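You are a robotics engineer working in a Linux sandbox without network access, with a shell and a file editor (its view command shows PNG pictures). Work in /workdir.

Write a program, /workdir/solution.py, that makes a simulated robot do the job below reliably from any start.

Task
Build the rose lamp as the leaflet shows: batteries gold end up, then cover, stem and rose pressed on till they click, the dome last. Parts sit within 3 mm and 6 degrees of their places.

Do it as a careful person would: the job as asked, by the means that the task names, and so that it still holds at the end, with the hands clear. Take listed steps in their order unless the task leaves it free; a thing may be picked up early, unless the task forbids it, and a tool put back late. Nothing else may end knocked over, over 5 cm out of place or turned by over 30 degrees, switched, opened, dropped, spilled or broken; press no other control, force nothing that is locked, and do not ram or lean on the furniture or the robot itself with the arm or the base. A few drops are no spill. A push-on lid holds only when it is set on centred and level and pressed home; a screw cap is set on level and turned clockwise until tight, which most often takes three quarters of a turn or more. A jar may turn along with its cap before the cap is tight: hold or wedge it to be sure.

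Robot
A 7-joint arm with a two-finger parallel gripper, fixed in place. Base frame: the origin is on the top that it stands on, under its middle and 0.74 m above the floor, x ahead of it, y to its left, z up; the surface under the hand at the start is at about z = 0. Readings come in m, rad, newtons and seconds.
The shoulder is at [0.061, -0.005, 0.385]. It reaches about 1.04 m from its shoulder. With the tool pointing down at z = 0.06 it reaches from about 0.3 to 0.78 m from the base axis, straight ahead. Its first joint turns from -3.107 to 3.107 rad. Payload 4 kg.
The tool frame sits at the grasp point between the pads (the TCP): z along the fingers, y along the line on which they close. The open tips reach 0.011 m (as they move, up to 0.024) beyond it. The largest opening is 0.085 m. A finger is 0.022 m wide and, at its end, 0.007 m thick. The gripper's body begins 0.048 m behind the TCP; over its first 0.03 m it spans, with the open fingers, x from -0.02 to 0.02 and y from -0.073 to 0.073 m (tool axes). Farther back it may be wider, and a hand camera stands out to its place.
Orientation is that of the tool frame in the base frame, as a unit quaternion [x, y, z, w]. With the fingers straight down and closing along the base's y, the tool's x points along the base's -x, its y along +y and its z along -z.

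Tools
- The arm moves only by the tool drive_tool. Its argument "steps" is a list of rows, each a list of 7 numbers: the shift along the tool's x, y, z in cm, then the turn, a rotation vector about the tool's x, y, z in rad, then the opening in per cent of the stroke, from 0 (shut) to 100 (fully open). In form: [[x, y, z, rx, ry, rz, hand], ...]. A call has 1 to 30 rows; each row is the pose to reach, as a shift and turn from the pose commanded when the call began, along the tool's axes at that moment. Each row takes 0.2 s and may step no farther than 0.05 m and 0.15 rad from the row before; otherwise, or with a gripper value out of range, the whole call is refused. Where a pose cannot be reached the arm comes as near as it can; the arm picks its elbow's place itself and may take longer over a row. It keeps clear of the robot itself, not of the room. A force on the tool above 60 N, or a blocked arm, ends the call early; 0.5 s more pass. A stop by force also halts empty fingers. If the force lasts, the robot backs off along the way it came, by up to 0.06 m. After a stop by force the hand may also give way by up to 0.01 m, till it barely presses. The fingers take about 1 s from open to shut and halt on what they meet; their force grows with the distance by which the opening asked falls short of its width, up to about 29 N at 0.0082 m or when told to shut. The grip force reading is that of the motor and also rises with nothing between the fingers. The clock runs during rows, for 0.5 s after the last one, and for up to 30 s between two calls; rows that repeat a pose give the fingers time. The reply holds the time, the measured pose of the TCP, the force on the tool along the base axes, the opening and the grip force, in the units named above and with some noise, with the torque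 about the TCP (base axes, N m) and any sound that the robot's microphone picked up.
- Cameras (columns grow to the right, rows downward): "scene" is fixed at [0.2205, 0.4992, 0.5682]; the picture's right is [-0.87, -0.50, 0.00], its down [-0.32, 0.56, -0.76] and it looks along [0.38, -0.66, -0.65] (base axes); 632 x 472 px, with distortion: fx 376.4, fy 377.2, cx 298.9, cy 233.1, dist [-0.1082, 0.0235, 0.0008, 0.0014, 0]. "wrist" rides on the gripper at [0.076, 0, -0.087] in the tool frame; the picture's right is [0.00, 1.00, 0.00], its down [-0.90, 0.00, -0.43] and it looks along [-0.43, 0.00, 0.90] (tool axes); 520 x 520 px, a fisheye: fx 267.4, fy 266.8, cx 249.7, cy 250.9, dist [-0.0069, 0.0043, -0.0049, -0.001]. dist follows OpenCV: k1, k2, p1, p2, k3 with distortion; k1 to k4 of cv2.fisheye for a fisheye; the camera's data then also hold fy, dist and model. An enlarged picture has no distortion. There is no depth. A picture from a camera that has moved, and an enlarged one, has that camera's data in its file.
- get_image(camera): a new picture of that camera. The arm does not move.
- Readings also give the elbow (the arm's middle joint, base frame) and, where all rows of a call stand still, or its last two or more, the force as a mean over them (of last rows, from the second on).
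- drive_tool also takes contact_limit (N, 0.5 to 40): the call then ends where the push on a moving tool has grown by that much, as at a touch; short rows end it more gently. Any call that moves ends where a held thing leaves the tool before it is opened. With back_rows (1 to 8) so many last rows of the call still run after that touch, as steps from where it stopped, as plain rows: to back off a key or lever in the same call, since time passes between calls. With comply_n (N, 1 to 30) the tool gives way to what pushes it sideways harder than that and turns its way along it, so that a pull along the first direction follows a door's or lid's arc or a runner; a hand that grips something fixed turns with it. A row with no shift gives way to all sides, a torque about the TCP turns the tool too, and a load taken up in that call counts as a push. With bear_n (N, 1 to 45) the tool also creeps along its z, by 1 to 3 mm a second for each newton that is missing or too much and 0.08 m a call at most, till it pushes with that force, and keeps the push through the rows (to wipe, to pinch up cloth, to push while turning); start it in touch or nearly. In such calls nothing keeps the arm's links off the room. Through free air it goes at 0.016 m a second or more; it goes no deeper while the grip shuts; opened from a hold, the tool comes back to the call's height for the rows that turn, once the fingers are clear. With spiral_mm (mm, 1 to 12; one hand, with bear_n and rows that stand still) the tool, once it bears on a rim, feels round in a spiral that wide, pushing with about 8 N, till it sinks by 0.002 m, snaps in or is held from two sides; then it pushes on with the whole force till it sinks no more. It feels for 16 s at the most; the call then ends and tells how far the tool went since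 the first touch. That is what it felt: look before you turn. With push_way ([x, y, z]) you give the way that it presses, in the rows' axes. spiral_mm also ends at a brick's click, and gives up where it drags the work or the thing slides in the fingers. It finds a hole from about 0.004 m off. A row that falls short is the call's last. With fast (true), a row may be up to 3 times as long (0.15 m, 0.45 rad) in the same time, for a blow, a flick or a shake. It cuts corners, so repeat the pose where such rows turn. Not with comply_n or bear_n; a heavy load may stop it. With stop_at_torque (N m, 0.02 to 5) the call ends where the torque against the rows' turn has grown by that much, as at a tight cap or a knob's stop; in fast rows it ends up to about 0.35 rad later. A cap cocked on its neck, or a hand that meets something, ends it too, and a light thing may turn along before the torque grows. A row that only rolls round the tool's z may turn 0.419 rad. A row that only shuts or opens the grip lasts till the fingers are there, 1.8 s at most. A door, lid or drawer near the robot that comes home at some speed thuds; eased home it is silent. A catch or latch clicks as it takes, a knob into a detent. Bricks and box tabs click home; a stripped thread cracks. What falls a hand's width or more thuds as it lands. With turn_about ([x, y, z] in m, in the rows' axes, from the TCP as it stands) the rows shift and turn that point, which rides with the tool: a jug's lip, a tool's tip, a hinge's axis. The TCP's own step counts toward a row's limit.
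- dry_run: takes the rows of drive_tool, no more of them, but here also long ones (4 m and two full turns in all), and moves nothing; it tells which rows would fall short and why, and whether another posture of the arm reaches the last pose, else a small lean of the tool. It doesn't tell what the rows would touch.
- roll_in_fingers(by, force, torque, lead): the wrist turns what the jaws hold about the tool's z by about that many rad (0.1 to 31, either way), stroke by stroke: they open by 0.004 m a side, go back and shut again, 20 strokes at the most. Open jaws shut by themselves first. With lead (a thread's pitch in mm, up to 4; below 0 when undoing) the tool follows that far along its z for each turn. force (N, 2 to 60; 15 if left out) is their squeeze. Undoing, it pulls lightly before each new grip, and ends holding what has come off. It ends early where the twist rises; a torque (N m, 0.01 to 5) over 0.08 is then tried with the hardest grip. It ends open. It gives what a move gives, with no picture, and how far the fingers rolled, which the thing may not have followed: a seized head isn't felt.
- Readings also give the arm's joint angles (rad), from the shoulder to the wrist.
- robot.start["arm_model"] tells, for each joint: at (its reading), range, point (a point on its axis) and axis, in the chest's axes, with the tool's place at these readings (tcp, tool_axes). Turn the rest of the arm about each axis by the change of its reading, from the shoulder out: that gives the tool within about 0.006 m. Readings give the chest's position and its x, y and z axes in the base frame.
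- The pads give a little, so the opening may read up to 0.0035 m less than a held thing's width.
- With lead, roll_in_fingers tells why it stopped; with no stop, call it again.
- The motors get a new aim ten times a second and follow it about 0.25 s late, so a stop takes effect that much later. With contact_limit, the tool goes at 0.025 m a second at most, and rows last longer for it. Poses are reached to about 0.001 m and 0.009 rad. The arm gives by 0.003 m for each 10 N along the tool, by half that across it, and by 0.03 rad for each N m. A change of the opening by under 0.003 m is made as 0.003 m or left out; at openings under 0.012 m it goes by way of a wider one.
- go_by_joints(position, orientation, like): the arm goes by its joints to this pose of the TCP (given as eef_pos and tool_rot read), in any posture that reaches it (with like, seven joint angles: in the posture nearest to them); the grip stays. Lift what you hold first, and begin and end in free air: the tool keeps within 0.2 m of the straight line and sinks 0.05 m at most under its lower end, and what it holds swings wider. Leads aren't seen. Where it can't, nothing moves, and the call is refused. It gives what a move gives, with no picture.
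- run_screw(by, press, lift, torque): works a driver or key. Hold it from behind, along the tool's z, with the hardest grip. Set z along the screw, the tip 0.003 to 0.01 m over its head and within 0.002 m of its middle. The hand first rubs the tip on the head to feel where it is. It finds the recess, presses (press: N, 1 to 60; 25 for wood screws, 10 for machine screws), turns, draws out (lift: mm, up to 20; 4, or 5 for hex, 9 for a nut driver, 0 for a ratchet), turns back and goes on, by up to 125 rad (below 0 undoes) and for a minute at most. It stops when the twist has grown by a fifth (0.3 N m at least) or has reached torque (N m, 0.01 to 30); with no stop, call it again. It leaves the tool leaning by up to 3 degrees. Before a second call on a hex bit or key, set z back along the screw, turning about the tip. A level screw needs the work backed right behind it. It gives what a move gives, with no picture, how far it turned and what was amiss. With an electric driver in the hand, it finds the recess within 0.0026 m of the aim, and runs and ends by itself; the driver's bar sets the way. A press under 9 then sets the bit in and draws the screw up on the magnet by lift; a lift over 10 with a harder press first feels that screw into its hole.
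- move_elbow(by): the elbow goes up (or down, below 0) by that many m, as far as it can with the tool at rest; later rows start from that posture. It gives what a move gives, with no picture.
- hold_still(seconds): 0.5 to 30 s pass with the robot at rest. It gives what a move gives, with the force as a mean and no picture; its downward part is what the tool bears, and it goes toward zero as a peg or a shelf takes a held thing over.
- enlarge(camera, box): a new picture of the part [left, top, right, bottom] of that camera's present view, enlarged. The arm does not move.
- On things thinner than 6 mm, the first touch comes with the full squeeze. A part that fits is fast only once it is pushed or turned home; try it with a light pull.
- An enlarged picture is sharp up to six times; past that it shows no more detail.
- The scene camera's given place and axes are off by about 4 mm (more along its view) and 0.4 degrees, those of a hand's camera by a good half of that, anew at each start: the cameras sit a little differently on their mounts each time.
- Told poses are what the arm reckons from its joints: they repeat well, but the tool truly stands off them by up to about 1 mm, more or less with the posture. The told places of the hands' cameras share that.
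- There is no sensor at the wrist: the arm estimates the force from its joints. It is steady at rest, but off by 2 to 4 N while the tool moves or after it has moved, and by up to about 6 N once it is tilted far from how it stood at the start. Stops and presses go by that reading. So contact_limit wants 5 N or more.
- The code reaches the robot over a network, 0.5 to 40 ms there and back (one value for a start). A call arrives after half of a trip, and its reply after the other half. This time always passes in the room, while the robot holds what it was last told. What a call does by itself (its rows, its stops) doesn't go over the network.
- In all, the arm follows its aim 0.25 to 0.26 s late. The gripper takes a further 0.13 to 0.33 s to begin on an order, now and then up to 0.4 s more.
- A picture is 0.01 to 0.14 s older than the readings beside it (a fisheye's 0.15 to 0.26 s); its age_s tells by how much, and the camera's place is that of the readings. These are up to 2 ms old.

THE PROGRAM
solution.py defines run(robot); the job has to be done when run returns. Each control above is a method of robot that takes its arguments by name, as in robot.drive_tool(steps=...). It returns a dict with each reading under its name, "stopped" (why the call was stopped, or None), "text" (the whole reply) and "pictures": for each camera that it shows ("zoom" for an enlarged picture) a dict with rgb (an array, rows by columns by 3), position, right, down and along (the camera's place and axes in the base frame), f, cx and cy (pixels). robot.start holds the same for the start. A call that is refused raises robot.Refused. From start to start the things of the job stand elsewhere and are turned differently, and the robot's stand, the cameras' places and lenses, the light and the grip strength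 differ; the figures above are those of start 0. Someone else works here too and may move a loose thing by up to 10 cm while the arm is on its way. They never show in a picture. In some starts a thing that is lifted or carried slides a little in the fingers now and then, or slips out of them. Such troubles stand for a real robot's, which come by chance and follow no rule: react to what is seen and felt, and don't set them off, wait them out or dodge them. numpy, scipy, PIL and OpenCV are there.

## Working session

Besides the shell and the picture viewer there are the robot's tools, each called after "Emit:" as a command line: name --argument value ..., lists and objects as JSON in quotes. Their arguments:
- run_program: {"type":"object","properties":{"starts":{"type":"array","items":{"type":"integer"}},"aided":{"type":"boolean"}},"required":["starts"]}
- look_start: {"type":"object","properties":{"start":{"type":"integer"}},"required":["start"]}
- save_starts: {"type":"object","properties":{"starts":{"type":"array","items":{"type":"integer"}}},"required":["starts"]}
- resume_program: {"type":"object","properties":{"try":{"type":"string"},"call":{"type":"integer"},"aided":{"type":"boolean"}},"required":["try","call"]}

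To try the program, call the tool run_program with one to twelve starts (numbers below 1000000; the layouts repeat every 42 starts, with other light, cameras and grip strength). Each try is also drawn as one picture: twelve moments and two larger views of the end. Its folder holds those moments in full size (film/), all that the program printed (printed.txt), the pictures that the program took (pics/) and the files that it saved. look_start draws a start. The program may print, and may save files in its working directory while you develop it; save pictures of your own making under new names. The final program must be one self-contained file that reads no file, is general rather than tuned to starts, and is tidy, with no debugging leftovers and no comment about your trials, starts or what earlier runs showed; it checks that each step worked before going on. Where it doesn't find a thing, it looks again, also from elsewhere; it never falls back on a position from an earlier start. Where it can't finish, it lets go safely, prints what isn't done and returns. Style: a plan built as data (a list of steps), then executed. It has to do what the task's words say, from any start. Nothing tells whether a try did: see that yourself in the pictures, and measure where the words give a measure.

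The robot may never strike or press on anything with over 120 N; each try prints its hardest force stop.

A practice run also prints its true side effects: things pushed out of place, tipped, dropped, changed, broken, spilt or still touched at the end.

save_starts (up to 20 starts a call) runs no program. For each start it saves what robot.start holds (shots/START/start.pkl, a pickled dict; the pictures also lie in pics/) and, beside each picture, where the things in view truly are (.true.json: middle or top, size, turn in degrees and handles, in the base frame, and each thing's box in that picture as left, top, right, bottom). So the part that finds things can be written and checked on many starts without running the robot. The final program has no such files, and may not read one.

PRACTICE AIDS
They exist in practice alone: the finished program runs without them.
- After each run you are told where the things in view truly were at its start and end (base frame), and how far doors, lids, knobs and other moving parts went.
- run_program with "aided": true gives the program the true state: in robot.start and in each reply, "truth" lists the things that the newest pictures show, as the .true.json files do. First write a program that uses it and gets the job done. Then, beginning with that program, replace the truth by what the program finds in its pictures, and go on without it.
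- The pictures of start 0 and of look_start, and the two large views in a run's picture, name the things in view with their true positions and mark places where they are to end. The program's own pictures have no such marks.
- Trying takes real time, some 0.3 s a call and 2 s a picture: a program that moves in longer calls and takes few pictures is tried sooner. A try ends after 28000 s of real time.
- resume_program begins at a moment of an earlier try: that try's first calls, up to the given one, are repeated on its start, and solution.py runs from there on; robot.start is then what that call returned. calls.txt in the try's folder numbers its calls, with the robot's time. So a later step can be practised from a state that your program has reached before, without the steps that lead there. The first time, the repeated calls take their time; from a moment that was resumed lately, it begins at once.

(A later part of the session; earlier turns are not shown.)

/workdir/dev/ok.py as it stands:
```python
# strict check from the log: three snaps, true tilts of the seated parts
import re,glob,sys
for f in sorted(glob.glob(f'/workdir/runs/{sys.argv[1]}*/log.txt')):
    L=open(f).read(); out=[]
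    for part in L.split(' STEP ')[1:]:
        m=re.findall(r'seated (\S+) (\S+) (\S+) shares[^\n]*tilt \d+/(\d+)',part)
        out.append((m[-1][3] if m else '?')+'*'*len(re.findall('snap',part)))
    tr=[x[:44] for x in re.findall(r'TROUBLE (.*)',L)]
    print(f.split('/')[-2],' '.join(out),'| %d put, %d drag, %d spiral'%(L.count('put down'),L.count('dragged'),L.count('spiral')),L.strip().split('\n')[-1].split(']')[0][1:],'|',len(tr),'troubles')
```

```bash
cd /workdir; cat src/f_find.py src/h_plan.py
```

```text
# ---------------------------------------------------------------- finding things

CELL = 0.005
GRID = np.stack(np.meshgrid(np.arange(-0.2, 1.15, CELL), np.arange(-1.0, 1.0, CELL), [0.0]), -1)[:, :, 0]


def map_of(views, colour, height=0.0):
    """A colour as seen from straight above, for what lies at this height."""
    total, count = np.zeros((2, *GRID.shape[:2]), np.float32)
    for view in views:
        pixels = view.pixels(GRID + height * UP)
        seen = view.shows(pixels) * sample(view.clear().astype(np.float32), pixels)
        total += seen * sample(view.colour(colour), pixels)
        count += seen
    return total / np.maximum(count, 1)


def match_plate(image, fields, yaws):
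    """Where a pattern of rectangles (weight, x from, x to, y from, y to) fits a map best, and how well."""
    reach = int(np.hypot(*np.abs(np.array(fields)[:, 1:].reshape(-1, 2, 2)).max(axis=(0, 2))) / CELL) + 1
    offsets = CELL * np.stack(np.meshgrid(*[np.arange(-reach, reach + 1)] * 2, [0]), -1)[:, :, 0]

    def best_at(yaw):
        x, y, _ = np.moveaxis(offsets @ rot_z(yaw), -1, 0)
        pattern = sum(w * soft(np.minimum(x - x0, x1 - x), CELL / 2) * soft(np.minimum(y - y0, y1 - y), CELL / 2)
                      for w, x0, x1, y0, y1 in fields)
        score = cv2.filter2D(image, -1, pattern / pattern.clip(0).sum(), borderType=cv2.BORDER_CONSTANT)
        cell = np.unravel_index(score.argmax(), score.shape)
        return score[cell], yaw, cell

    _, yaw, _ = max(map(best_at, yaws))
    score, yaw, cell = max(map(best_at, yaw + rad(np.arange(-4, 5))))
    return Pose(GRID[cell], rot_z(yaw)), score


def find_board(views):
    x, y, _ = BOARD
    fields = [(2, -x, x, -y, y), (-1, -x - 0.03, x + 0.03, -y - 0.03, y + 0.03)]
    return match_plate(map_of(views, "board", BOARD_TOP), fields, rad(np.arange(0, 180, 6)))


def find_table(views):
    """The cells of the grid that belong to the table's top."""
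    wood = cv2.morphologyEx((map_of(views, "table") > 0.5).astype(np.uint8), cv2.MORPH_CLOSE, np.ones((3, 3)))
    borders, _ = cv2.findContours(wood, cv2.RETR_EXTERNAL, cv2.CHAIN_APPROX_NONE)
    return cv2.fillPoly(np.zeros_like(wood), sorted(borders, key=cv2.contourArea)[-1:], 1)


def find_leaflet(views, table, board):
    """The middle of the leaflet's lower edge, with y pointing to its back. It stands at one end of the board."""
    within = np.zeros_like(table)
    if table.any():
        cv2.fillConvexPoly(within, cv2.convexHull(cv2.findNonZero(table)), 1)
    within = cv2.erode(within, np.ones((5, 5))) * (np.linalg.norm(GRID - board.p, axis=2) < 0.5)
    fields = [(2, -0.21, 0.21, 0, 0.04), (-1, -0.25, 0.25, -0.03, 0.04)]
    under = np.all(np.abs(board.inv().at(GRID)[..., :2]) < BOARD[:2], axis=2)
    image = np.where(table | under, -1, within * map_of(views, "paper")).astype(np.float32)
    return match_plate(image / 2, fields, board.yaw + np.add.outer([0, np.pi], rad(np.arange(-18, 19, 6))).ravel())


class Search:
    """Looks for parts in some pictures, leaving out what the known things account for."""

    def __init__(self, room, views, known):
        self.room, self.views, self.known = room, views, list(known)
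        self.masks = {}

    def free(self, view, colour):
        """The pixels in which a colour is not accounted for."""
        if (view, colour) not in self.masks:
            taken = np.zeros(view.rgb.shape[:2], np.uint8)
            for thing in self.known:
                if colour in thing.kind.colours and (thing.middle - view.pose.p) @ view.pose.axis > 0.03:
                    window, labels = thing.kind.shape.stamp(view, thing.pose, thing.floor)
                    width = 1 + 2 * int(1 + 0.002 * view.f[0] / np.linalg.norm(thing.middle - view.pose.p))
                    mine = (thing.kind.shape.colours == colour)[labels].astype(np.uint8)
                    taken[window] |= cv2.dilate(mine, np.ones((width, width), np.uint8))
            self.masks[view, colour] = view.clear() & (taken == 0)
        return self.masks[view, colour]

    def agreement(self, thing, view):
        """How well the colours in a picture agree with a thing, from 0 to 1; None where it can't tell."""
        if not view.shows(view.pixels(thing.middle), 8):
            return None
        shape = thing.kind.shape
        window, labels = shape.stamp(view, thing.pose, thing.floor)
        both = either = shown = drawn = 0
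        for colour in thing.kind.colours:
            mine = (shape.colours == colour)[labels]
            free = self.free(view, colour)[window] & ~shape.vague[labels]
            seen = view.colour(colour)[window] * free
            area, overlap = np.count_nonzero(mine & free), seen[mine].sum()
            both, either = both + overlap, either + area + seen.sum() - overlap
            shown, drawn = shown + area, drawn + np.count_nonzero(mine)
        return both / either if shown > max(10, 0.4 * drawn) else None

    def likeness(self, thing):
        """The agreement over all pictures, leaving out the worst few: there it may be hidden."""
        scores = sorted(s for s in (self.agreement(thing, view) for view in self.views) if s is not None)
        scores = scores[len(scores) // 3:]
        return sum(scores) / max(len(scores), min(2, len(self.views)))

    def blobs(self, view, kind):
        """The middles of the patches in a picture that have the colour and about the size of a kind."""
        colour = kind.colours[0]
        mask = ((view.colour(colour) > 0.4) & self.free(view, colour)).astype(np.uint8)
        _, _, stats, centres = cv2.connectedComponentsWithStats(mask)
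        spots = view.ground(centres[1:], kind.middle / 1000)
        size = np.sqrt(stats[1:, cv2.CC_STAT_AREA]) * np.linalg.norm(spots - view.pose.p, axis=1) / view.f[0]
        return centres[1:][(size > max(0.005, 0.6e-3 * kind.bulk[-1][0])) & (size < 0.11) & (stats[1:, -1] > 12)]

    def guesses(self, name, view, pixel):
        """For each way that a part may rest under a pixel: the part, turned in the ways that differ."""
        kind = KIT[name]
        for floor in (0.0, BOARD_TOP, FELT, DECK):
            sunk = [Rest(0, -kind.sockets[floor])] if floor in kind.sockets else []
            for tilt, foot, turn, _ in kind.rests + sunk:
                R = rot_y(rad(tilt)) @ rot_z(rad(turn))
                spot = view.ground(pixel, floor + (foot + kind.middle * R[2, 2]) / 1000)
                if self.room.may_rest(spot, floor):
                    yaws = np.arange(0, 360, 30) if tilt % 180 else np.arange(0, 180, 22.5) if name == "leaf" else [0]
                    turned = [rot_z(yaw) @ R for yaw in rad(yaws)]
                    yield [Thing(name, Pose(spot - R[:, 2] * kind.middle / 1000, R), floor) for R in turned]

    def polish(self, thing, propped=False):
        """Shifts and turns a guess for as long as it gets more likely; one that may be propped is also tilted."""
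        best = self.likeness(thing)
        turns = thing.name == "leaf" or abs(thing.pose.axis[2]) < 0.95
        moves = np.diag([0.002, 0.002, 0.002, 0.16, 0.16, 0.16])[[True, True, propped, propped, propped, turns]]
        for scale, move, sign in product((1, 1, 0.5) * (1 + propped), moves, (1, -1)):
            step = Pose(scale * sign * move[:3], spin(scale * sign * move[3:]))
            for _ in range(4):
                about = Pose(thing.middle)
                other = Thing(thing.name, about @ step @ about.inv() @ thing.pose, thing.floor)
                score = self.likeness(other)
                if score <= best:
                    break
                best, thing = score, other
        return best, thing

    def candidates(self, name, near=None, radius=0.03):
        """The likely places of a kind, best first, each with its likeness."""
        found, tried = [], set()
        for view in self.views:
            for pixel in self.blobs(view, KIT[name]):
                for turned in self.guesses(name, view, pixel):
                    spot = turned[0].middle
                    cell = (*np.round(spot / [0.004, 0.004, 0.001]), round(turned[0].pose.axis[2], 1))
                    if cell in tried or (near is not None and np.linalg.norm((spot - near)[:2]) > radius):
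                        continue
                    score, k = max((self.agreement(thing, view) or 0, k) for k, thing in enumerate(turned))
                    if score > 0.15:
                        tried.add(cell)
                        found.append((self.likeness(turned[k]), turned[k]))
        chosen = []
        for score, thing in sorted(found, key=lambda pair: -pair[0]):
            if score > 0.12 and len(chosen) < 4 + 2 * KIT[name].count and not any(
                    np.all(np.abs(thing.middle - other.middle) < [0.01, 0.01, 0.001])
                    and abs(thing.pose.axis[2] - other.pose.axis[2]) < 0.2 for other in chosen):
                chosen.append(thing)
        return sorted(map(self.polish, chosen), key=lambda pair: -pair[0])

    def accept(self, thing):
        self.known.append(thing)
        self.masks = {key: mask for key, mask in self.masks.items() if key[1] not in thing.kind.colours}


# ---------------------------------------------------------------- choosing grasps

Grasp = namedtuple("Grasp", "tool width cost")  # the tool's pose in the part's axes
Stance = namedtuple("Stance", "cost tool opening")  # the tool's pose in the room, and how far the fingers may open
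Move = namedtuple("Move", "cost grasp stance end")  # with the stance that comes next, and the part's pose at the end
HOP = 0.04  # the hand comes down on a stance, and leaves it, from this height


@lru_cache(maxsize=None)
def grasps_of(name):
    """All the ways to hold a kind of part."""
    grasps = []
    for grip in KIT[name].grips:
        width, depth = grip.width / 1000, grip.depth / 1000
        if grip.turn is None:
            for share, aside, side in product((1, 0.5), (0, 0.005, -0.005), (1, -1)):
                R = np.column_stack([[0, side, 0], [0, 0, side], [1, 0, 0]])
                place = [share * depth - tip_reach(width), aside, width / 2]
                grasps.append(Grasp(Pose(place, R), width, 1.8 - 0.4 * share + 20 * abs(aside)))
            continue
        span, window = np.array(grip.span) / 1000, np.array(grip.window) / 1000
        for pitch in rad([pitch for pitch in range(-170, 181, 10) if grip.pitches[0] <= abs(pitch) <= grip.pitches[1]]):
            R = aim(0, pitch)
            tip = span.mean() * UP + 0.009 * R[:, 2]
            rise, side = PAD * abs(np.sin(pitch)), np.sign(pitch)
            tip[2] = np.clip(tip[2], window[0] + rise, max(window[0] + rise, window[1] - rise))
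            if abs(np.sin(pitch)) > 0.49:
                tip[0] = side * min(side * tip[0], depth - PAD * abs(np.cos(pitch)))
            x, _, z = ((np.linspace(*span, 40)[:, None] * UP - tip) @ R).T
            touch = np.mean((np.abs(x) < PAD) & (z < 0) & (z > -0.036)) * np.ptp(span)
            if touch > min(0.006, 1.5 * depth):
                tool = Pose([0, 0, 0], rot_z(rad(grip.turn))) @ Pose(tip - tip_reach(width) * R[:, 2], R)
                grasps.append(Grasp(tool, width, 0.002 / min(touch, 0.012) + 0.3 * max(0, 4.5 - grip.depth)))
    return grasps


@lru_cache(maxsize=None)
def turns_about_z(count):
    return np.array([rot_z(2 * np.pi * k / count) for k in range(count)])


class Planner:
    """Finds the grasp and the arm's stances to move one part from a pose to another.
    It may reckon without another part, and with some slack where the fingers could brush past things."""

    def __init__(self, room, thing, without=None, slack=0.0):
        self.room, self.thing, self.slack = room, thing, slack
        self.obstacles = Solids(room.solids(thing, without))
        self.reachable, self.best = {}, {}

    def options(self, grasp, pose):
        """The tool poses within reach that have this grasp on the part, each with a cost, cheapest first."""
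        if (grasp, pose) not in self.reachable:
            if self.thing.name == "leaf":
                turns = turns_about_z(2)
            else:
                count = 24 if abs(pose.axis[2]) > 0.9 else 72
                turns = rot_z(np.arctan2(pose.R[2, 1], pose.R[2, 0])) @ turns_about_z(count)
            turned = pose.R @ turns
            _, roll, down = (turned[:, 2] @ grasp.tool.R).T
            options = []
            for k in np.flatnonzero((np.abs(roll) < 0.3) & (down < 0.02)):
                tool = Pose(pose.p, turned[k]) @ grasp.tool
                ease = self.room.chain.ease(tool)
                if ease > 0.1:
                    lean = angle_between(tool.axis, -UP)
                    cost = lean ** 2 + 2 * abs(roll[k]) + 2 * max(0, 0.3 - ease) + 0.15 * max(0, 1 - ease)
                    options.append((cost, tool))
            self.reachable[grasp, pose] = sorted(options, key=lambda option: option[0])
        return self.reachable[grasp, pose]

    def stance(self, grasp, pose):
        """The best of the options that keeps clear of all else, or None."""
        if (grasp, pose) not in self.best:
            best = None
            for cost, tool in self.options(grasp, pose):
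                if best and cost >= best.cost:
                    break
                cost += self.room.strain(self.obstacles, tool.raised(HOP))
                if cost == np.inf or self.room.clearance(self.obstacles, tool, grasp.width) < -self.slack:
                    continue
                for spare, worry in ((0.016, 0.0), (0.007, 0.3)):
                    gap = min(self.room.clearance(self.obstacles, tool.raised(height), grasp.width + spare)
                              for height in (0.003, 0.02, HOP))
                    total = cost + worry + 1.5 * max(0, 1 - gap / 0.0045)
                    if gap > 0.001 - self.slack and (best is None or total < best.cost):
                        best = Stance(total, tool, grasp.width + spare)
                    if gap > 0.004:
                        break
            self.best[grasp, pose] = best
        return self.best[grasp, pose]

    def move(self, start, end, limit=np.inf):
        """The cheapest move between two poses of the part (from None: as it is held) that costs less than the limit."""
        grasps, poses = (grasps_of(self.thing.name), [start, end]) if start else ([self.room.grasp], [end])
        bounds = [(grasp.cost + sum(self.options(grasp, pose)[0][0] for pose in poses), grasp)
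                  for grasp in grasps if all(self.options(grasp, pose) for pose in poses)]
        best = None
        for bound, grasp in sorted(bounds, key=lambda pair: pair[0]):
            if bound < limit and all(self.stance(grasp, pose) for pose in poses):
                stances = [self.stance(grasp, pose) for pose in poses]
                cost = grasp.cost + sum(stance.cost for stance in stances)
                if cost < limit:
                    limit, best = cost, Move(cost, grasp, stances[0], end)
        return best

    def resting_poses(self):
        """Poses in which the part may be put down: on the free table or, for a leaf, back in the board."""
        room, thing = self.room, self.thing
        poses = [room.board @ slot for slot in room.slots if thing.name == "leaf"]
        others = [Solids(other.solids()) for other in room.things if other is not thing]
        poses = [pose for pose in poses if all(other.gap(pose.at(thing.points())).min() > 0.003 for other in others)]
        for spot, (tilt, foot, turn, steady) in product(room.free_spots(thing), thing.kind.rests):
            for yaw in np.arange(steady * (12 if tilt % 180 else 1)) * np.pi / 6:
                R = rot_z(yaw) @ rot_y(rad(tilt)) @ rot_z(rad(turn))
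                poses.append(Pose(spot + foot / 1000 * UP - R[:, 2] * [1, 1, 0] * thing.length / 2, R))
        return poses

    def next_move(self, seat):
        """Straight to the seat or, where there is none or that is too awkward, to a handy pose on the table."""
        start = None if self.thing is self.room.held else self.thing.pose
        if start and not any(self.stance(grasp, start) for grasp in grasps_of(self.thing.name)):
            return None
        best = seat and self.move(start, seat)
        limit = best.cost - 0.7 if best else np.inf
        if limit < 1.8:
            return best
        for rest in self.resting_poses():
            first = self.move(start, rest, limit)
            if first:
                second = seat and self.move(rest, seat, limit - first.cost)
                total = first.cost + (second.cost if second else 20 + 5 * angle_between(rest.axis, UP))
                if total < limit:
                    best, limit = first, total
        return best

    def ways_out(self):
        """Level shifts that take the part out into the open without running it into anything, the best first."""
        room, thing = self.room, self.thing
        points = thing.pose.at(thing.points())
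        flat = points * [1, 1, 0] + (thing.floor + 0.003) * UP
        under = flat.mean(axis=0, keepdims=True) - 0.004 * UP
        beside = Solids([s for s in room.solids(thing)[1:] if Solids([s]).gap(under)[0] > 0])
        least, ways = self.obstacles.gap(points).min() - 0.001, []
        for heading, length in product(np.arange(16) * np.pi / 8, (0.03, 0.06, 0.09)):
            shift = length * level(heading)
            free = all(self.obstacles.gap(points + share * shift).min() > least for share in np.linspace(0, 1, 10))
            if free and room.on_table(thing.centre + shift):
                rolls = np.linalg.norm(np.cross(thing.pose.axis, level(heading)))
                far = np.linalg.norm((thing.centre + shift - room.chain.shoulder)[:2])
                tried = sum(angle_between(shift, other) < 0.6 for other in room.drags)
                cost = (0.2 * length + 0.02 * rolls + 0.1 * abs(far - 0.52) + 0.03 * tried
                        - min(beside.gap(flat + shift).min(), 0.04))
                ways.append((cost, len(ways), shift))
        return [shift for _, _, shift in sorted(ways)]

    def drag(self):
        """The two tool poses between which the shut fingertips, resting on the part, draw it out, or None."""
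        room, thing = self.room, self.thing
        points = thing.pose.at(thing.points())
        top = points[np.linalg.norm((points - thing.middle)[:, :2], axis=1) < 0.013, 2].max()
        tools = []
        for lean, turn in product((0, 0.2, -0.2, 0.4, -0.4), np.arange(8) * np.pi / 4):
            R = rot_z(room.chain.inward(thing.middle)) @ rot_y(lean) @ aim(turn)
            tools.append(Pose(thing.middle * [1, 1, 0] + (top + PAD * abs(lean)) * UP - tip_reach(0) * R[:, 2], R))
        for shift, tool in product(self.ways_out(), tools):
            way = [tool.moved(share * shift + height * UP) for share in (0, 0.5, 1) for height in (0, HOP)]
            if all(room.chain.ease(pose) > 0.1 and room.clearance(self.obstacles, pose, 0.0) > 0 for pose in way):
                return tool, tool.moved(shift)
        return None
```

Emit:
run_program --starts '[145,146,147,148,149,150,151,152,153,154,155,156]' --aided true

```text
start 145: the program ran to its end; ended at 1057 s after 671 calls; force stops 0; side effects: none; picture: runs/035_start145/film.png
truly, at the start (base frame, m): lamp base middle [0.45, 0.111, 0.02], turned 71.0 degrees; battery middle [0.537, 0.411, 0.025], turned 163.0 degrees; battery middle [0.553, 0.321, 0.025], turned 71.0 degrees; battery middle [0.534, 0.237, 0.029], turned -135.0 degrees; leaf pick middle [0.711, 0.216, 0.042], turned -135.0 degrees; leaf pick middle [0.668, 0.173, 0.042], turned -135.0 degrees; lamp dome middle [0.402, -0.08, 0.072], turned -41.0 degrees; battery cover middle [0.686, 0.092, 0.037], turned -135.0 degrees; light stem middle [0.773, 0.25, 0.006], turned -75.0 degrees; lamp rose middle [0.738, 0.153, 0.038], turned -103.0 degrees
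truly, at the end (base frame, m): lamp base middle [0.451, 0.111, 0.02], turned 71.0 degrees; leaf pick middle [0.438, 0.074, 0.058], turned 71.0 degrees; leaf pick middle [0.463, 0.147, 0.058], turned 70.0 degrees; lamp dome middle [0.45, 0.112, 0.099], turned -12.0 degrees; battery cover middle [0.451, 0.111, 0.053], turned 146.0 degrees; light stem middle [0.451, 0.111, 0.082], turned 76.0 degrees; lamp rose middle [0.451, 0.111, 0.113], turned 42.0 degrees; lamp parts board middle [0.647, 0.194, 0.009], turned -135.0 degrees; rose lamp leaflet middle [0.763, -0.063, 0.133], turned -135.0 degrees

start 146: the program ran to its end; ended at 1128 s after 711 calls; force stops 0; side effects: none; picture: runs/035_start146/film.png
truly, at the start (base frame, m): lamp base middle [0.384, 0.068, 0.02], turned 18.0 degrees; battery middle [0.59, 0.358, 0.025], turned 165.0 degrees; battery middle [0.61, 0.328, 0.025], turned 55.0 degrees; battery middle [0.654, 0.327, 0.025], turned 143.0 degrees; leaf pick middle [0.64, 0.216, 0.042], turned -135.0 degrees; leaf pick middle [0.598, 0.173, 0.042], turned -135.0 degrees; lamp dome middle [0.369, -0.18, 0.072], turned -59.0 degrees; battery cover middle [0.615, 0.092, 0.037], turned -135.0 degrees; light stem middle [0.684, 0.255, 0.006], turned -48.0 degrees; lamp rose middle [0.721, 0.224, 0.02], turned -19.0 degrees; rose lamp leaflet middle [0.693, -0.064, 0.133], turned -135.0 degrees; lamp parts board middle [0.576, 0.194, 0.009], turned -135.0 degrees
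truly, at the end (base frame, m): lamp base middle [0.385, 0.068, 0.02], turned 18.0 degrees; leaf pick middle [0.421, 0.081, 0.058], turned 18.0 degrees; leaf pick middle [0.348, 0.056, 0.058], turned -162.0 degrees; lamp dome middle [0.385, 0.069, 0.099], turned 58.0 degrees; battery cover middle [0.385, 0.068, 0.053], turned -111.0 degrees; light stem middle [0.385, 0.069, 0.082], turned -25.0 degrees; lamp rose middle [0.385, 0.069, 0.113], turned 109.0 degrees; lamp parts board middle [0.576, 0.194, 0.009], turned -135.0 degrees; rose lamp leaflet middle [0.693, -0.064, 0.133], turned -135.0 degrees

start 147: the program ran to its end; ended at 988 s after 702 calls; force stops 0; side effects: none; picture: runs/035_start147/film.png
truly, at the start (base frame, m): lamp base middle [0.393, 0.111, 0.02], turned 48.0 degrees; battery middle [0.618, 0.379, 0.025], turned 93.0 degrees; battery middle [0.502, 0.423, 0.025], turned 71.0 degrees; battery middle [0.666, 0.384, 0.025], turned 30.0 degrees; leaf pick middle [0.675, 0.251, 0.042], turned -135.0 degrees; leaf pick middle [0.633, 0.209, 0.042], turned -135.0 degrees; lamp dome middle [0.36, -0.081, 0.072], turned -33.0 degrees; battery cover middle [0.651, 0.127, 0.037], turned -135.0 degrees; light stem middle [0.666, 0.332, 0.006], turned -45.0 degrees; lamp rose middle [0.748, 0.346, 0.02], turned 38.0 degrees; rose lamp leaflet middle [0.719, -0.037, 0.133], turned -135.0 degrees
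truly, at the end (base frame, m): lamp base middle [0.393, 0.111, 0.02], turned 48.0 degrees; leaf pick middle [0.659, 0.27, 0.033], turned -137.0 degrees; leaf pick middle [0.635, 0.208, 0.042], turned -135.0 degrees; lamp dome middle [0.36, -0.081, 0.072], turned -33.0 degrees; battery cover middle [0.393, 0.111, 0.053], turned 174.0 degrees; light stem middle [0.393, 0.111, 0.082], turned -45.0 degrees; lamp rose middle [0.748, 0.346, 0.02], turned 38.0 degrees; lamp parts board middle [0.614, 0.229, 0.009], turned -135.0 degrees; rose lamp leaflet middle [0.719, -0.037, 0.133], turned -135.0 degrees
put battery 1 in, gold end up: the battery has slid in the fingers
push leaf 1 into its slot: the leaf touched down early
push leaf 1 into its slot: the leaf's tab does not find the slot
push leaf 1 into its slot: the arm was stopped in row 2: the arm was blocked; the commanded pose is now the measured one
Stopped: something is in the arm's way. Not done: push leaf 1 into its slot; push leaf 2 into its slot; press the rose on; set the dome over it all.
The hand could not get clear: the arm was stopped in row 2: the arm was blocked; the commanded pose is now the measured one.

start 148: the program ran to its end; ended at 1012 s after 646 calls; force stops 0; side effects: none; picture: runs/035_start148/film.png
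truly, at the start (base frame, m): lamp base middle [0.413, 0.068, 0.02], turned -52.0 degrees; battery middle [0.538, 0.373, 0.025], turned 164.0 degrees; battery middle [0.482, 0.374, 0.025], turned 87.0 degrees; battery middle [0.534, 0.237, 0.029], turned -135.0 degrees; leaf pick middle [0.711, 0.216, 0.042], turned -135.0 degrees; leaf pick middle [0.668, 0.173, 0.042], turned -135.0 degrees; lamp dome middle [0.443, -0.128, 0.072], turned -20.0 degrees; battery cover middle [0.686, 0.092, 0.037], turned -135.0 degrees; light stem middle [0.77, 0.285, 0.006], turned -26.0 degrees; lamp rose middle [0.685, 0.383, 0.02], turned 39.0 degrees
truly, at the end (base frame, m): lamp base middle [0.412, 0.066, 0.02], turned -52.0 degrees; leaf pick middle [0.741, 0.251, 0.019], turned 46.0 degrees; leaf pick middle [0.673, 0.177, 0.042], turned -134.0 degrees; lamp dome middle [0.443, -0.128, 0.072], turned -20.0 degrees; battery cover middle [0.412, 0.066, 0.053], turned -46.0 degrees; light stem middle [0.412, 0.066, 0.082], turned 76.0 degrees; lamp rose middle [0.685, 0.383, 0.02], turned 39.0 degrees; lamp parts board middle [0.651, 0.198, 0.009], turned -134.0 degrees; rose lamp leaflet middle [0.763, -0.064, 0.133], turned -135.0 degrees
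push leaf 1 into its slot: the leaf touched down early
push leaf 1 into its slot: the leaf does not go in
push leaf 1 into its slot: the arm was stopped in row 2: the arm was blocked; the commanded pose is now the measured one
push leaf 1 into its slot: the arm was stopped in row 3: the arm was blocked; the commanded pose is now the measured one
Stopped: something is in the arm's way. Not done: push leaf 1 into its slot; push leaf 2 into its slot; press the rose on; set the dome over it all.
The hand could not get clear: the leaf's tab does not find the slot.

start 149: the program ran to its end; ended at 1093 s after 707 calls; force stops 0; side effects: none; picture: runs/035_start149/film.png
truly, at the start (base frame, m): lamp base middle [0.464, 0.015, 0.02], turned 39.0 degrees; battery middle [0.666, 0.283, 0.025], turned -126.0 degrees; battery middle [0.624, 0.338, 0.025], turned 41.0 degrees; battery middle [0.789, 0.212, 0.025], turned -95.0 degrees; leaf pick middle [0.675, 0.18, 0.042], turned -135.0 degrees; leaf pick middle [0.633, 0.138, 0.042], turned -135.0 degrees; lamp dome middle [0.345, -0.128, 0.072], turned -19.0 degrees; battery cover middle [0.651, 0.057, 0.037], turned -135.0 degrees; light stem middle [0.449, 0.317, 0.006], turned 46.0 degrees; lamp rose middle [0.812, 0.19, 0.02], turned -60.0 degrees; lamp parts board middle [0.612, 0.159, 0.009], turned -135.0 degrees
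truly, at the end (base frame, m): lamp base middle [0.464, 0.016, 0.02], turned 40.0 degrees; leaf pick middle [0.493, 0.04, 0.058], turned 40.0 degrees; leaf pick middle [0.434, -0.009, 0.058], turned -140.0 degrees; lamp dome middle [0.464, 0.016, 0.099], turned 17.0 degrees; battery cover middle [0.464, 0.016, 0.053], turned 168.0 degrees; lamp rose middle [0.464, 0.016, 0.113], turned 131.0 degrees; lamp parts board middle [0.612, 0.159, 0.009], turned -135.0 degrees; rose lamp leaflet middle [0.728, -0.099, 0.133], turned -135.0 degrees

start 150: the program ran to its end; ended at 1054 s after 665 calls; force stops 0; side effects: none; picture: runs/035_start150/film.png
truly, at the start (base frame, m): lamp base middle [0.437, -0.069, 0.02], turned -128.0 degrees; battery middle [0.774, -0.077, 0.025], turned 129.0 degrees; battery middle [0.672, 0.109, 0.025], turned -86.0 degrees; battery middle [0.786, -0.291, 0.025], turned -152.0 degrees; leaf pick middle [0.705, -0.2, 0.042], turned -180.0 degrees; leaf pick middle [0.645, -0.2, 0.042], turned 180.0 degrees; lamp dome middle [0.242, -0.24, 0.072], turned -170.0 degrees; battery cover middle [0.6, -0.27, 0.037], turned 180.0 degrees; light stem middle [0.779, -0.214, 0.006], turned 49.0 degrees; lamp rose middle [0.626, -0.123, 0.038], turned 157.0 degrees; rose lamp leaflet middle [0.545, -0.435, 0.133], turned 180.0 degrees; lamp parts board middle [0.645, -0.17, 0.009], turned -180.0 degrees
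truly, at the end (base frame, m): lamp base middle [0.437, -0.069, 0.02], turned -128.0 degrees; leaf pick middle [0.461, -0.039, 0.058], turned 52.0 degrees; leaf pick middle [0.413, -0.099, 0.058], turned 52.0 degrees; lamp dome middle [0.438, -0.068, 0.099], turned -117.0 degrees; battery cover middle [0.437, -0.069, 0.053], turned 128.0 degrees; light stem middle [0.437, -0.069, 0.082], turned -64.0 degrees; lamp rose middle [0.437, -0.069, 0.113], turned -167.0 degrees; lamp parts board middle [0.645, -0.17, 0.009], turned -180.0 degrees; rose lamp leaflet middle [0.545, -0.435, 0.133], turned 180.0 degrees

start 151: the program ran to its end; ended at 916 s after 603 calls; force stops 0; side effects: none; picture: runs/035_start151/film.png
truly, at the start (base frame, m): lamp base middle [0.484, 0.012, 0.02], turned 154.0 degrees; battery middle [0.566, 0.331, 0.025], turned -85.0 degrees; battery middle [0.656, 0.339, 0.025], turned -24.0 degrees; battery middle [0.534, 0.237, 0.029], turned -135.0 degrees; leaf pick middle [0.711, 0.216, 0.042], turned -135.0 degrees; leaf pick middle [0.668, 0.173, 0.042], turned -135.0 degrees; lamp dome middle [0.36, -0.106, 0.072], turned -137.0 degrees; battery cover middle [0.686, 0.092, 0.037], turned -135.0 degrees; light stem middle [0.799, 0.237, 0.006], turned 119.0 degrees; lamp rose middle [0.583, 0.203, 0.038], turned 164.0 degrees; rose lamp leaflet middle [0.763, -0.064, 0.133], turned -135.0 degrees; lamp parts board middle [0.647, 0.194, 0.009], turned -135.0 degrees
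truly, at the end (base frame, m): lamp base middle [0.484, 0.012, 0.02], turned 154.0 degrees; leaf pick middle [0.519, -0.005, 0.058], turned 154.0 degrees; leaf pick middle [0.449, 0.029, 0.058], turned 155.0 degrees; lamp dome middle [0.485, 0.012, 0.099], turned -109.0 degrees; battery cover middle [0.484, 0.012, 0.053], turned 134.0 degrees; light stem middle [0.484, 0.012, 0.082], turned 115.0 degrees; lamp rose middle [0.484, 0.012, 0.113], turned 142.0 degrees; rose lamp leaflet middle [0.763, -0.064, 0.133], turned -135.0 degrees; lamp parts board middle [0.647, 0.194, 0.009], turned -135.0 degrees

start 152: the program ran to its end; ended at 1047 s after 668 calls; force stops 0; side effects: none; picture: runs/035_start152/film.png
truly, at the start (base frame, m): lamp base middle [0.371, 0.071, 0.02], turned -12.0 degrees; battery middle [0.54, 0.357, 0.025], turned -59.0 degrees; battery middle [0.667, 0.323, 0.025], turned -60.0 degrees; battery middle [0.749, 0.321, 0.025], turned -1.0 degrees; leaf pick middle [0.709, 0.221, 0.042], turned -127.0 degrees; leaf pick middle [0.673, 0.173, 0.042], turned -127.0 degrees; lamp dome middle [0.484, -0.087, 0.072], turned -151.0 degrees; battery cover middle [0.701, 0.095, 0.037], turned -127.0 degrees; light stem middle [0.59, 0.179, 0.029], turned -127.0 degrees; lamp rose middle [0.793, 0.18, 0.038], turned -145.0 degrees; rose lamp leaflet middle [0.763, -0.064, 0.133], turned -135.0 degrees; lamp parts board middle [0.649, 0.191, 0.009], turned -127.0 degrees
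truly, at the end (base frame, m): lamp base middle [0.371, 0.071, 0.02], turned -12.0 degrees; leaf pick middle [0.333, 0.079, 0.058], turned 168.0 degrees; leaf pick middle [0.409, 0.063, 0.058], turned 168.0 degrees; lamp dome middle [0.372, 0.071, 0.099], turned -112.0 degrees; battery cover middle [0.371, 0.071, 0.053], turned 132.0 degrees; light stem middle [0.371, 0.071, 0.082], turned -121.0 degrees; lamp rose middle [0.371, 0.071, 0.113], turned 75.0 degrees; lamp parts board middle [0.649, 0.191, 0.009], turned -127.0 degrees; rose lamp leaflet middle [0.763, -0.064, 0.133], turned -135.0 degrees
push leaf 2 into its slot: the part slipped out of the fingers

start 153: the program ran to its end; ended at 1003 s after 644 calls; force stops 0; side effects: none; picture: runs/035_start153/film.png
truly, at the start (base frame, m): lamp base middle [0.317, 0.156, 0.02], turned -112.0 degrees; battery middle [0.55, 0.443, 0.025], turned 8.0 degrees; battery middle [0.454, 0.404, 0.025], turned -123.0 degrees; battery middle [0.624, 0.453, 0.025], turned 164.0 degrees; leaf pick middle [0.64, 0.286, 0.042], turned -135.0 degrees; leaf pick middle [0.598, 0.244, 0.042], turned -135.0 degrees; lamp dome middle [0.365, -0.032, 0.072], turned -57.0 degrees; battery cover middle [0.615, 0.163, 0.037], turned -135.0 degrees; light stem middle [0.387, 0.388, 0.006], turned 39.0 degrees; lamp rose middle [0.55, 0.218, 0.038], turned -137.0 degrees; lamp parts board middle [0.576, 0.265, 0.009], turned -135.0 degrees; rose lamp leaflet middle [0.716, 0.035, 0.133], turned -134.0 degrees
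truly, at the end (base frame, m): lamp base middle [0.317, 0.156, 0.02], turned -112.0 degrees; leaf pick middle [0.303, 0.12, 0.058], turned 68.0 degrees; leaf pick middle [0.332, 0.191, 0.058], turned -113.0 degrees; lamp dome middle [0.317, 0.155, 0.099], turned -8.0 degrees; battery cover middle [0.317, 0.156, 0.053], turned -44.0 degrees; lamp rose middle [0.317, 0.155, 0.113], turned -133.0 degrees; lamp parts board middle [0.576, 0.265, 0.009], turned -135.0 degrees; rose lamp leaflet middle [0.716, 0.035, 0.133], turned -134.0 degrees

start 154: the program ran to its end; ended at 959 s after 616 calls; force stops 0; side effects: none; picture: runs/035_start154/film.png
truly, at the start (base frame, m): lamp base middle [0.433, 0.186, 0.02], turned -4.0 degrees; battery middle [0.493, 0.426, 0.025], turned 131.0 degrees; battery middle [0.515, 0.47, 0.025], turned -15.0 degrees; battery middle [0.534, 0.307, 0.029], turned -135.0 degrees; leaf pick middle [0.711, 0.286, 0.042], turned -135.0 degrees; leaf pick middle [0.668, 0.244, 0.042], turned -135.0 degrees; lamp dome middle [0.453, -0.105, 0.072], turned -83.0 degrees; battery cover middle [0.686, 0.162, 0.037], turned -135.0 degrees; light stem middle [0.844, 0.265, 0.006], turned -123.0 degrees; lamp rose middle [0.712, 0.409, 0.02], turned 158.0 degrees
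truly, at the end (base frame, m): lamp base middle [0.434, 0.186, 0.02], turned -3.0 degrees; leaf pick middle [0.472, 0.184, 0.058], turned 176.0 degrees; leaf pick middle [0.395, 0.188, 0.058], turned 176.0 degrees; lamp dome middle [0.433, 0.186, 0.099], turned -71.0 degrees; battery cover middle [0.434, 0.186, 0.053], turned 135.0 degrees; lamp rose middle [0.434, 0.186, 0.115], turned 1.0 degrees; lamp parts board middle [0.647, 0.265, 0.009], turned -135.0 degrees; rose lamp leaflet middle [0.763, 0.007, 0.133], turned -135.0 degrees

start 155: the program ran to its end; ended at 1017 s after 672 calls; force stops 0; side effects: none; picture: runs/035_start155/film.png
truly, at the start (base frame, m): lamp base middle [0.283, 0.201, 0.02], turned -2.0 degrees; battery middle [0.38, 0.463, 0.025], turned -55.0 degrees; battery middle [0.445, 0.424, 0.025], turned 70.0 degrees; battery middle [0.428, 0.343, 0.029], turned -135.0 degrees; leaf pick middle [0.605, 0.322, 0.042], turned -135.0 degrees; leaf pick middle [0.562, 0.279, 0.042], turned -135.0 degrees; lamp dome middle [0.333, -0.084, 0.072], turned 42.0 degrees; battery cover middle [0.58, 0.198, 0.037], turned -135.0 degrees; light stem middle [0.481, 0.297, 0.029], turned -135.0 degrees; lamp rose middle [0.583, 0.481, 0.02], turned -78.0 degrees; lamp parts board middle [0.541, 0.3, 0.009], turned -135.0 degrees
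truly, at the end (base frame, m): lamp base middle [0.284, 0.201, 0.02], turned -2.0 degrees; leaf pick middle [0.322, 0.2, 0.058], turned 177.0 degrees; leaf pick middle [0.245, 0.202, 0.058], turned -2.0 degrees; lamp dome middle [0.283, 0.201, 0.099], turned 13.0 degrees; battery cover middle [0.284, 0.201, 0.053], turned -179.0 degrees; light stem middle [0.284, 0.201, 0.082], turned -122.0 degrees; lamp rose middle [0.284, 0.201, 0.113], turned 136.0 degrees; lamp parts board middle [0.541, 0.3, 0.009], turned -135.0 degrees; rose lamp leaflet middle [0.657, 0.042, 0.133], turned -135.0 degrees

start 156: the program ran to its end; ended at 966 s after 620 calls; force stops 0; side effects: none; picture: runs/035_start156/film.png
truly, at the start (base frame, m): lamp base middle [0.267, 0.191, 0.02], turned 26.0 degrees; battery middle [0.555, 0.476, 0.025], turned -101.0 degrees; battery middle [0.423, 0.429, 0.025], turned 73.0 degrees; battery middle [0.428, 0.343, 0.029], turned -135.0 degrees; leaf pick middle [0.605, 0.322, 0.042], turned -135.0 degrees; leaf pick middle [0.562, 0.279, 0.042], turned -135.0 degrees; lamp dome middle [0.369, 0.015, 0.072], turned -162.0 degrees; battery cover middle [0.58, 0.198, 0.037], turned -135.0 degrees; light stem middle [0.702, 0.357, 0.006], turned 112.0 degrees; lamp rose middle [0.619, 0.412, 0.02], turned 21.0 degrees; lamp parts board middle [0.541, 0.301, 0.009], turned -135.0 degrees
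truly, at the end (base frame, m): lamp base middle [0.267, 0.191, 0.02], turned 26.0 degrees; leaf pick middle [0.302, 0.208, 0.058], turned -154.0 degrees; leaf pick middle [0.233, 0.174, 0.058], turned 26.0 degrees; lamp dome middle [0.267, 0.191, 0.099], turned -129.0 degrees; battery cover middle [0.267, 0.191, 0.053], turned -29.0 degrees; lamp rose middle [0.268, 0.191, 0.113], turned -120.0 degrees; lamp parts board middle [0.541, 0.301, 0.009], turned -135.0 degrees; rose lamp leaflet middle [0.661, 0.039, 0.133], turned -135.0 degrees
```

```bash
cd /workdir; python3 dev/ok.py 035; grep "measure base" runs/035_start147/log.txt; grep -n "STEP push leaf 1" -A60 runs/035_start147/log.txt | cut -c1-190
```

```text
035_start145 0 0 0 0* 0* 0 0 0* 0 | 1 put, 0 drag, 0 spiral 671 p150 1057/1084s | 0 troubles
035_start146 0 0 0 0* 1* 0 0 0* 0 | 1 put, 0 drag, 1 spiral 711 p158 1128/1121s | 0 troubles
035_start147 0 0 0 0* 0* ? | 8 put, 0 drag, 0 spiral 702 p119 988/1062s | 13 troubles
035_start148 0 0 0 0* 0* ? | 6 put, 0 drag, 2 spiral 646 p121 1012/1082s | 10 troubles
035_start149 0 0 0 0* 1* 1 0 1* 0 | 1 put, 0 drag, 0 spiral 707 p156 1093/1077s | 0 troubles
035_start150 0 0 0 0* 0* 0 0 0* 0 | 1 put, 0 drag, 0 spiral 665 p143 1054/1012s | 0 troubles
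035_start151 0 0 0 0* 0* 0 0 1* 0 | 0 put, 0 drag, 1 spiral 603 p136 916/961s | 0 troubles
035_start152 0 0 0 0* 0* 0 0 1* 0 | 0 put, 0 drag, 0 spiral 668 p152 1047/1035s | 1 troubles
035_start153 0 0 0 0* 0* 0 0 0* 0 | 0 put, 0 drag, 1 spiral 644 p141 1004/1053s | 0 troubles
035_start154 0 0 0 0* 1* 0 0 0* 0 | 0 put, 0 drag, 0 spiral 616 p144 959/938s | 0 troubles
035_start155 0 0 0 0* 0* 0 0 0* 0 | 0 put, 0 drag, 1 spiral 672 p154 1017/1022s | 0 troubles
035_start156 0 0 0 0* 1* 0 0 1* 0 | 0 put, 0 drag, 0 spiral 620 p139 966/988s | 0 troubles
[49 p11 81/136s]   measure base True floor 0.0 share 0.78 err[-0.4  0.5 -0. ] tilt 0/0 yaw 48/48.0 [ 1.5  2.7  5.4  7.2 -4.5 -2.3]
93:[437 p97 677/738s] STEP push leaf 1 into its slot
94-[443 p99 685/747s]   board 2 share 0.80 moved [-0.1 -1.8 -0. ] rot [ 0.  -0.  -0.2]
95-[453 p101 701/767s]   measure dome True floor 0.0 share 0.45 err[ 0.3  0.2 -0.5] tilt 0/0 yaw 0/-33.0 
96-[463 p103 718/790s]   measure leaf True floor 0.018 share 0.62 err[-0.1  1.   0. ] tilt 0/0 yaw 45/-135.0 
97-[463 p103 718/790s]   pick leaf w2 c0.2 lean 20 roll 0 ease 0.74 op 18 to [366.8  83.4  22. ]
98-[474 p104 737/802s]   picked: last look share 0.64 moved [-0. -0.  0.] rot [ 0.  -0.   0.2] op 2.0 g 30.1
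99-[474 p104 737/802s]   insert c0.2 lean 20 roll -0 ease 0.47 op 18
100-[478 p105 746/812s]    hold share 0.04 best 0.04 moved [ 0.2 -0.1  0. ] rot [ 0.   0.1 -0. ] err[ 0.1 -1.1 14.7] tilt 0/0 yaw -132/48.0
101-[478 p105 746/812s]    DRIFT leaf [ 4.4 -0.9 14.5] 0
102-[480 p106 747/814s]    base share 0.75 moved [-0.3  0.4  0. ] rot [0.  0.  0.4] err[-0.9  0.9  0. ] tilt 0/0 yaw 48/48.0
103-[481 p106 749/816s]       drive_tool {'contact_limit': 7} p [371.2  79.6 126.8] F [-1.0, 0.4, 0.1] op 2.0  touch 
104-[481 p106 749/816s] TROUBLE the leaf touched down early
105-[483 p106 752/818s]   insert c0.2 lean 20 roll 0 ease 0.48 op 18
106-[486 p107 754/821s]    hold share 0.17 best 0.25 moved [-0.4 -0.  -0. ] rot [ 0.1 -0.2  0. ] err[ 0.5 -0.1 15.1] tilt 0/0 yaw -132/48.0
107-[486 p107 754/821s]    DRIFT leaf [ 4.5  0.3 14.5] 0
108-[488 p108 755/825s]    base share 0.70 moved [-0.   0.5  0. ] rot [ 0.   0.  -0.1] err[-0.9  1.3  0. ] tilt 0/0 yaw 48/48.0
109-[489 p108 757/827s]       drive_tool {'contact_limit': 7} p [371.3  80.2 126.6] F [-1.6, 0.4, 0.4] op 2.0  touch 
110-[489 p108 757/827s] TROUBLE the leaf touched down early
111-[491 p108 760/830s]   insert c0.2 lean 20 roll 0 ease 0.48 op 18
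112-[494 p109 762/834s]    hold share 0.08 best 0.18 moved [-0.   0.1  0. ] rot [-0.2 -0.  -0. ] err[ 0.3 -0.2 15.2] tilt 0/1 yaw -131/49.0
113-[494 p109 762/834s]    DRIFT leaf [ 4.8  0.2 14.7] -1
114-[496 p110 764/837s]    base share 0.67 moved [-0.1  0.   0. ] rot [0. 0. 0.] err[-1.   1.3  0. ] tilt 0/0 yaw 48/48.0
115-[497 p110 765/839s]       drive_tool {'contact_limit': 7} p [371.1  81.2 127.9] F [-0.8, 2.1, 0.4] op 2.0  touch 
116-[497 p110 765/839s] TROUBLE the leaf touched down early
117-[499 p110 768/841s]   insert c0.2 lean 20 roll 0 ease 0.47 op 18
118-[502 p111 770/845s]    hold share 0.10 best 0.22 moved [ 0.2 -0.   0. ] rot [ 0.   0.1 -0. ] err[ 0.1 -0.  15. ] tilt 0/1 yaw -132/48.0
119-[502 p111 770/845s]    DRIFT leaf [ 5.   0.2 14.3] -1
120-[504 p112 771/848s]    base share 0.63 moved [ 0.1 -0.   0. ] rot [0.  0.  0.2] err[-0.9  1.3  0. ] tilt 0/0 yaw 48/48.0
121-[505 p112 773/849s]       drive_tool {'contact_limit': 7} p [371.6  80.5 127. ] F [-1.2, 0.4, 1.1] op 2.0  touch 
122-[505 p112 773/849s] TROUBLE the leaf touched down early
123-[507 p112 776/852s]   put down c0.2 lean 20 roll 0 ease 0.74 op 18 [674.9 251.9   6. ] [-0. -0.  1.]
124-[511 p113 786/861s]    hold share 0.43 best 0.53 moved [-0.2  0.7  0.1] rot [-0.3 -0.1  0.1] err[-0.6  0.4 14.9] tilt 0/1 yaw 45/-135.0
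125-[511 p113 786/861s]    DRIFT leaf [ 4.4  0.6 14.3] -1
126-[519 p113 794/869s]       drive_tool {'contact_limit': 5} p [671.2 256.3  99.6] F [0.8, -0.5, 1.5] op 2.0  touch 
127-[525 p113 801/877s]       drive_tool {'contact_limit': 5} p [670.7 255.   99.6] F [0.1, 0.4, -0.4] op 2.0  touch 
128-[531 p113 807/883s]       drive_tool {'contact_limit': 5} p [670.4 255.5  99.6] F [0.2, -0.4, 0.3] op 2.0  touch 
129-[537 p113 814/889s]       drive_tool {'contact_limit': 5} p [669.5 255.6  99.7] F [0.0, 0.6, 2.0] op 2.0  touch 
130-[543 p113 820/895s]       drive_tool {'contact_limit': 5} p [671.7 257.9  99.5] F [-1.1, -0.8, 1.5] op 2.0  touch 
131-[548 p113 826/901s]       drive_tool {'contact_limit': 5} p [669.3 255.   99.6] F [0.4, -0.2, 1.3] op 2.0  touch 
132-[552 p113 830/904s]       drive_tool {'contact_limit': 5} p [672.6 257.8  99.4] F [-0.2, -1.2, 1.8] op 2.0  touch 
133-[558 p113 836/911s]       drive_tool {'contact_limit': 5} p [669.4 254.5  99.6] F [0.5, -0.3, 2.0] op 2.0  touch 
134-[564 p113 843/917s]       drive_tool {'contact_limit': 5} p [672.6 257.1  99.5] F [-0.8, -0.5, 2.0] op 2.0  touch 
135-[568 p113 847/922s]       drive_tool {'contact_limit': 5} p [668.6 252.9  99.7] F [-1.0, 1.7, 2.3] op 2.0  touch 
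136-[574 p113 854/927s]       drive_tool {'contact_limit': 5} p [673.  258.7  99.5] F [0.7, -0.9, -0.5] op 2.0  touch 
137-[575 p113 854/928s] TROUBLE the leaf's tab does not find the slot
138-[577 p113 857/931s]   put down c0.2 lean 20 roll -0 ease 0.75 op 18 [674.9 251.9   6. ] [-0. -0.  1.]
139-[580 p114 859/935s]    hold share 0.24 best 0.42 moved [ 0.5 -1.2 -0.1] rot [ 0.5  0.2 -0.3] err[ 0.3  1.7 14.7] tilt 0/2 yaw 45/-136.0
140-[580 p114 859/935s]    DRIFT leaf [ 4.  -1.6 13.9] -2
141-[584 p114 864/939s]       drive_tool {} p [673.4 258.  107.8] F [-1.0, -0.7, -0.7] op 2.0  the arm was blocked 
142-[585 p114 864/940s] TROUBLE the arm was stopped in row 2: the arm was blocked; the commanded pose is now the measured one
143-[586 p114 866/942s]   put down c0.2 lean 20 roll 0 ease 0.73 op 18 [674.9 251.9   6. ] [-0. -0.  1.]
144-[589 p115 868/946s]    hold share 0.41 best 0.41 moved [-0.2  0.6  0.1] rot [-0.2 -0.1  0.1] err[ 0.3  1.9 14.4] tilt 0/3 yaw 45/-136.0
145-[589 p115 868/946s]    DRIFT leaf [ 3.9 -1.1 13.6] -3
146-[593 p115 873/950s]       drive_tool {} p [674.1 259.7 110.3] F [-2.5, -0.7, 2.7] op 2.4  the arm was blocked 
147-[594 p115 874/951s] TROUBLE the arm was stopped in row 2: the arm was blocked; the commanded pose is now the measured one
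148-[595 p115 875/952s]   put down c0.2 lean 20 roll 0 ease 0.74 op 18 [674.9 251.9   6. ] [-0. -0.  1.]
149-[598 p116 877/956s]    hold share 0.35 best 0.41 moved [-0.  -0.4 -0.1] rot [ 0.1 -0.  -0. ] err[ 0.7  2.7 14.8] tilt 0/3 yaw 45/-136.0
150-[598 p116 877/956s]    DRIFT leaf [ 3.7 -2.3 13.6] -3
151-[602 p116 882/960s]       drive_tool {} p [673.2 259.4 106.5] F [-2.8, -0.1, -1.1] op 2.0  the arm was blocked 
152-[603 p116 882/961s] TROUBLE the arm was stopped in row 2: the arm was blocked; the commanded pose is now the measured one
153-[604 p116 884/963s]   put down c0.2 lean 20 roll 0 ease 0.73 op 18 [674.9 251.9   6. ] [-0. -0.  1.]
```

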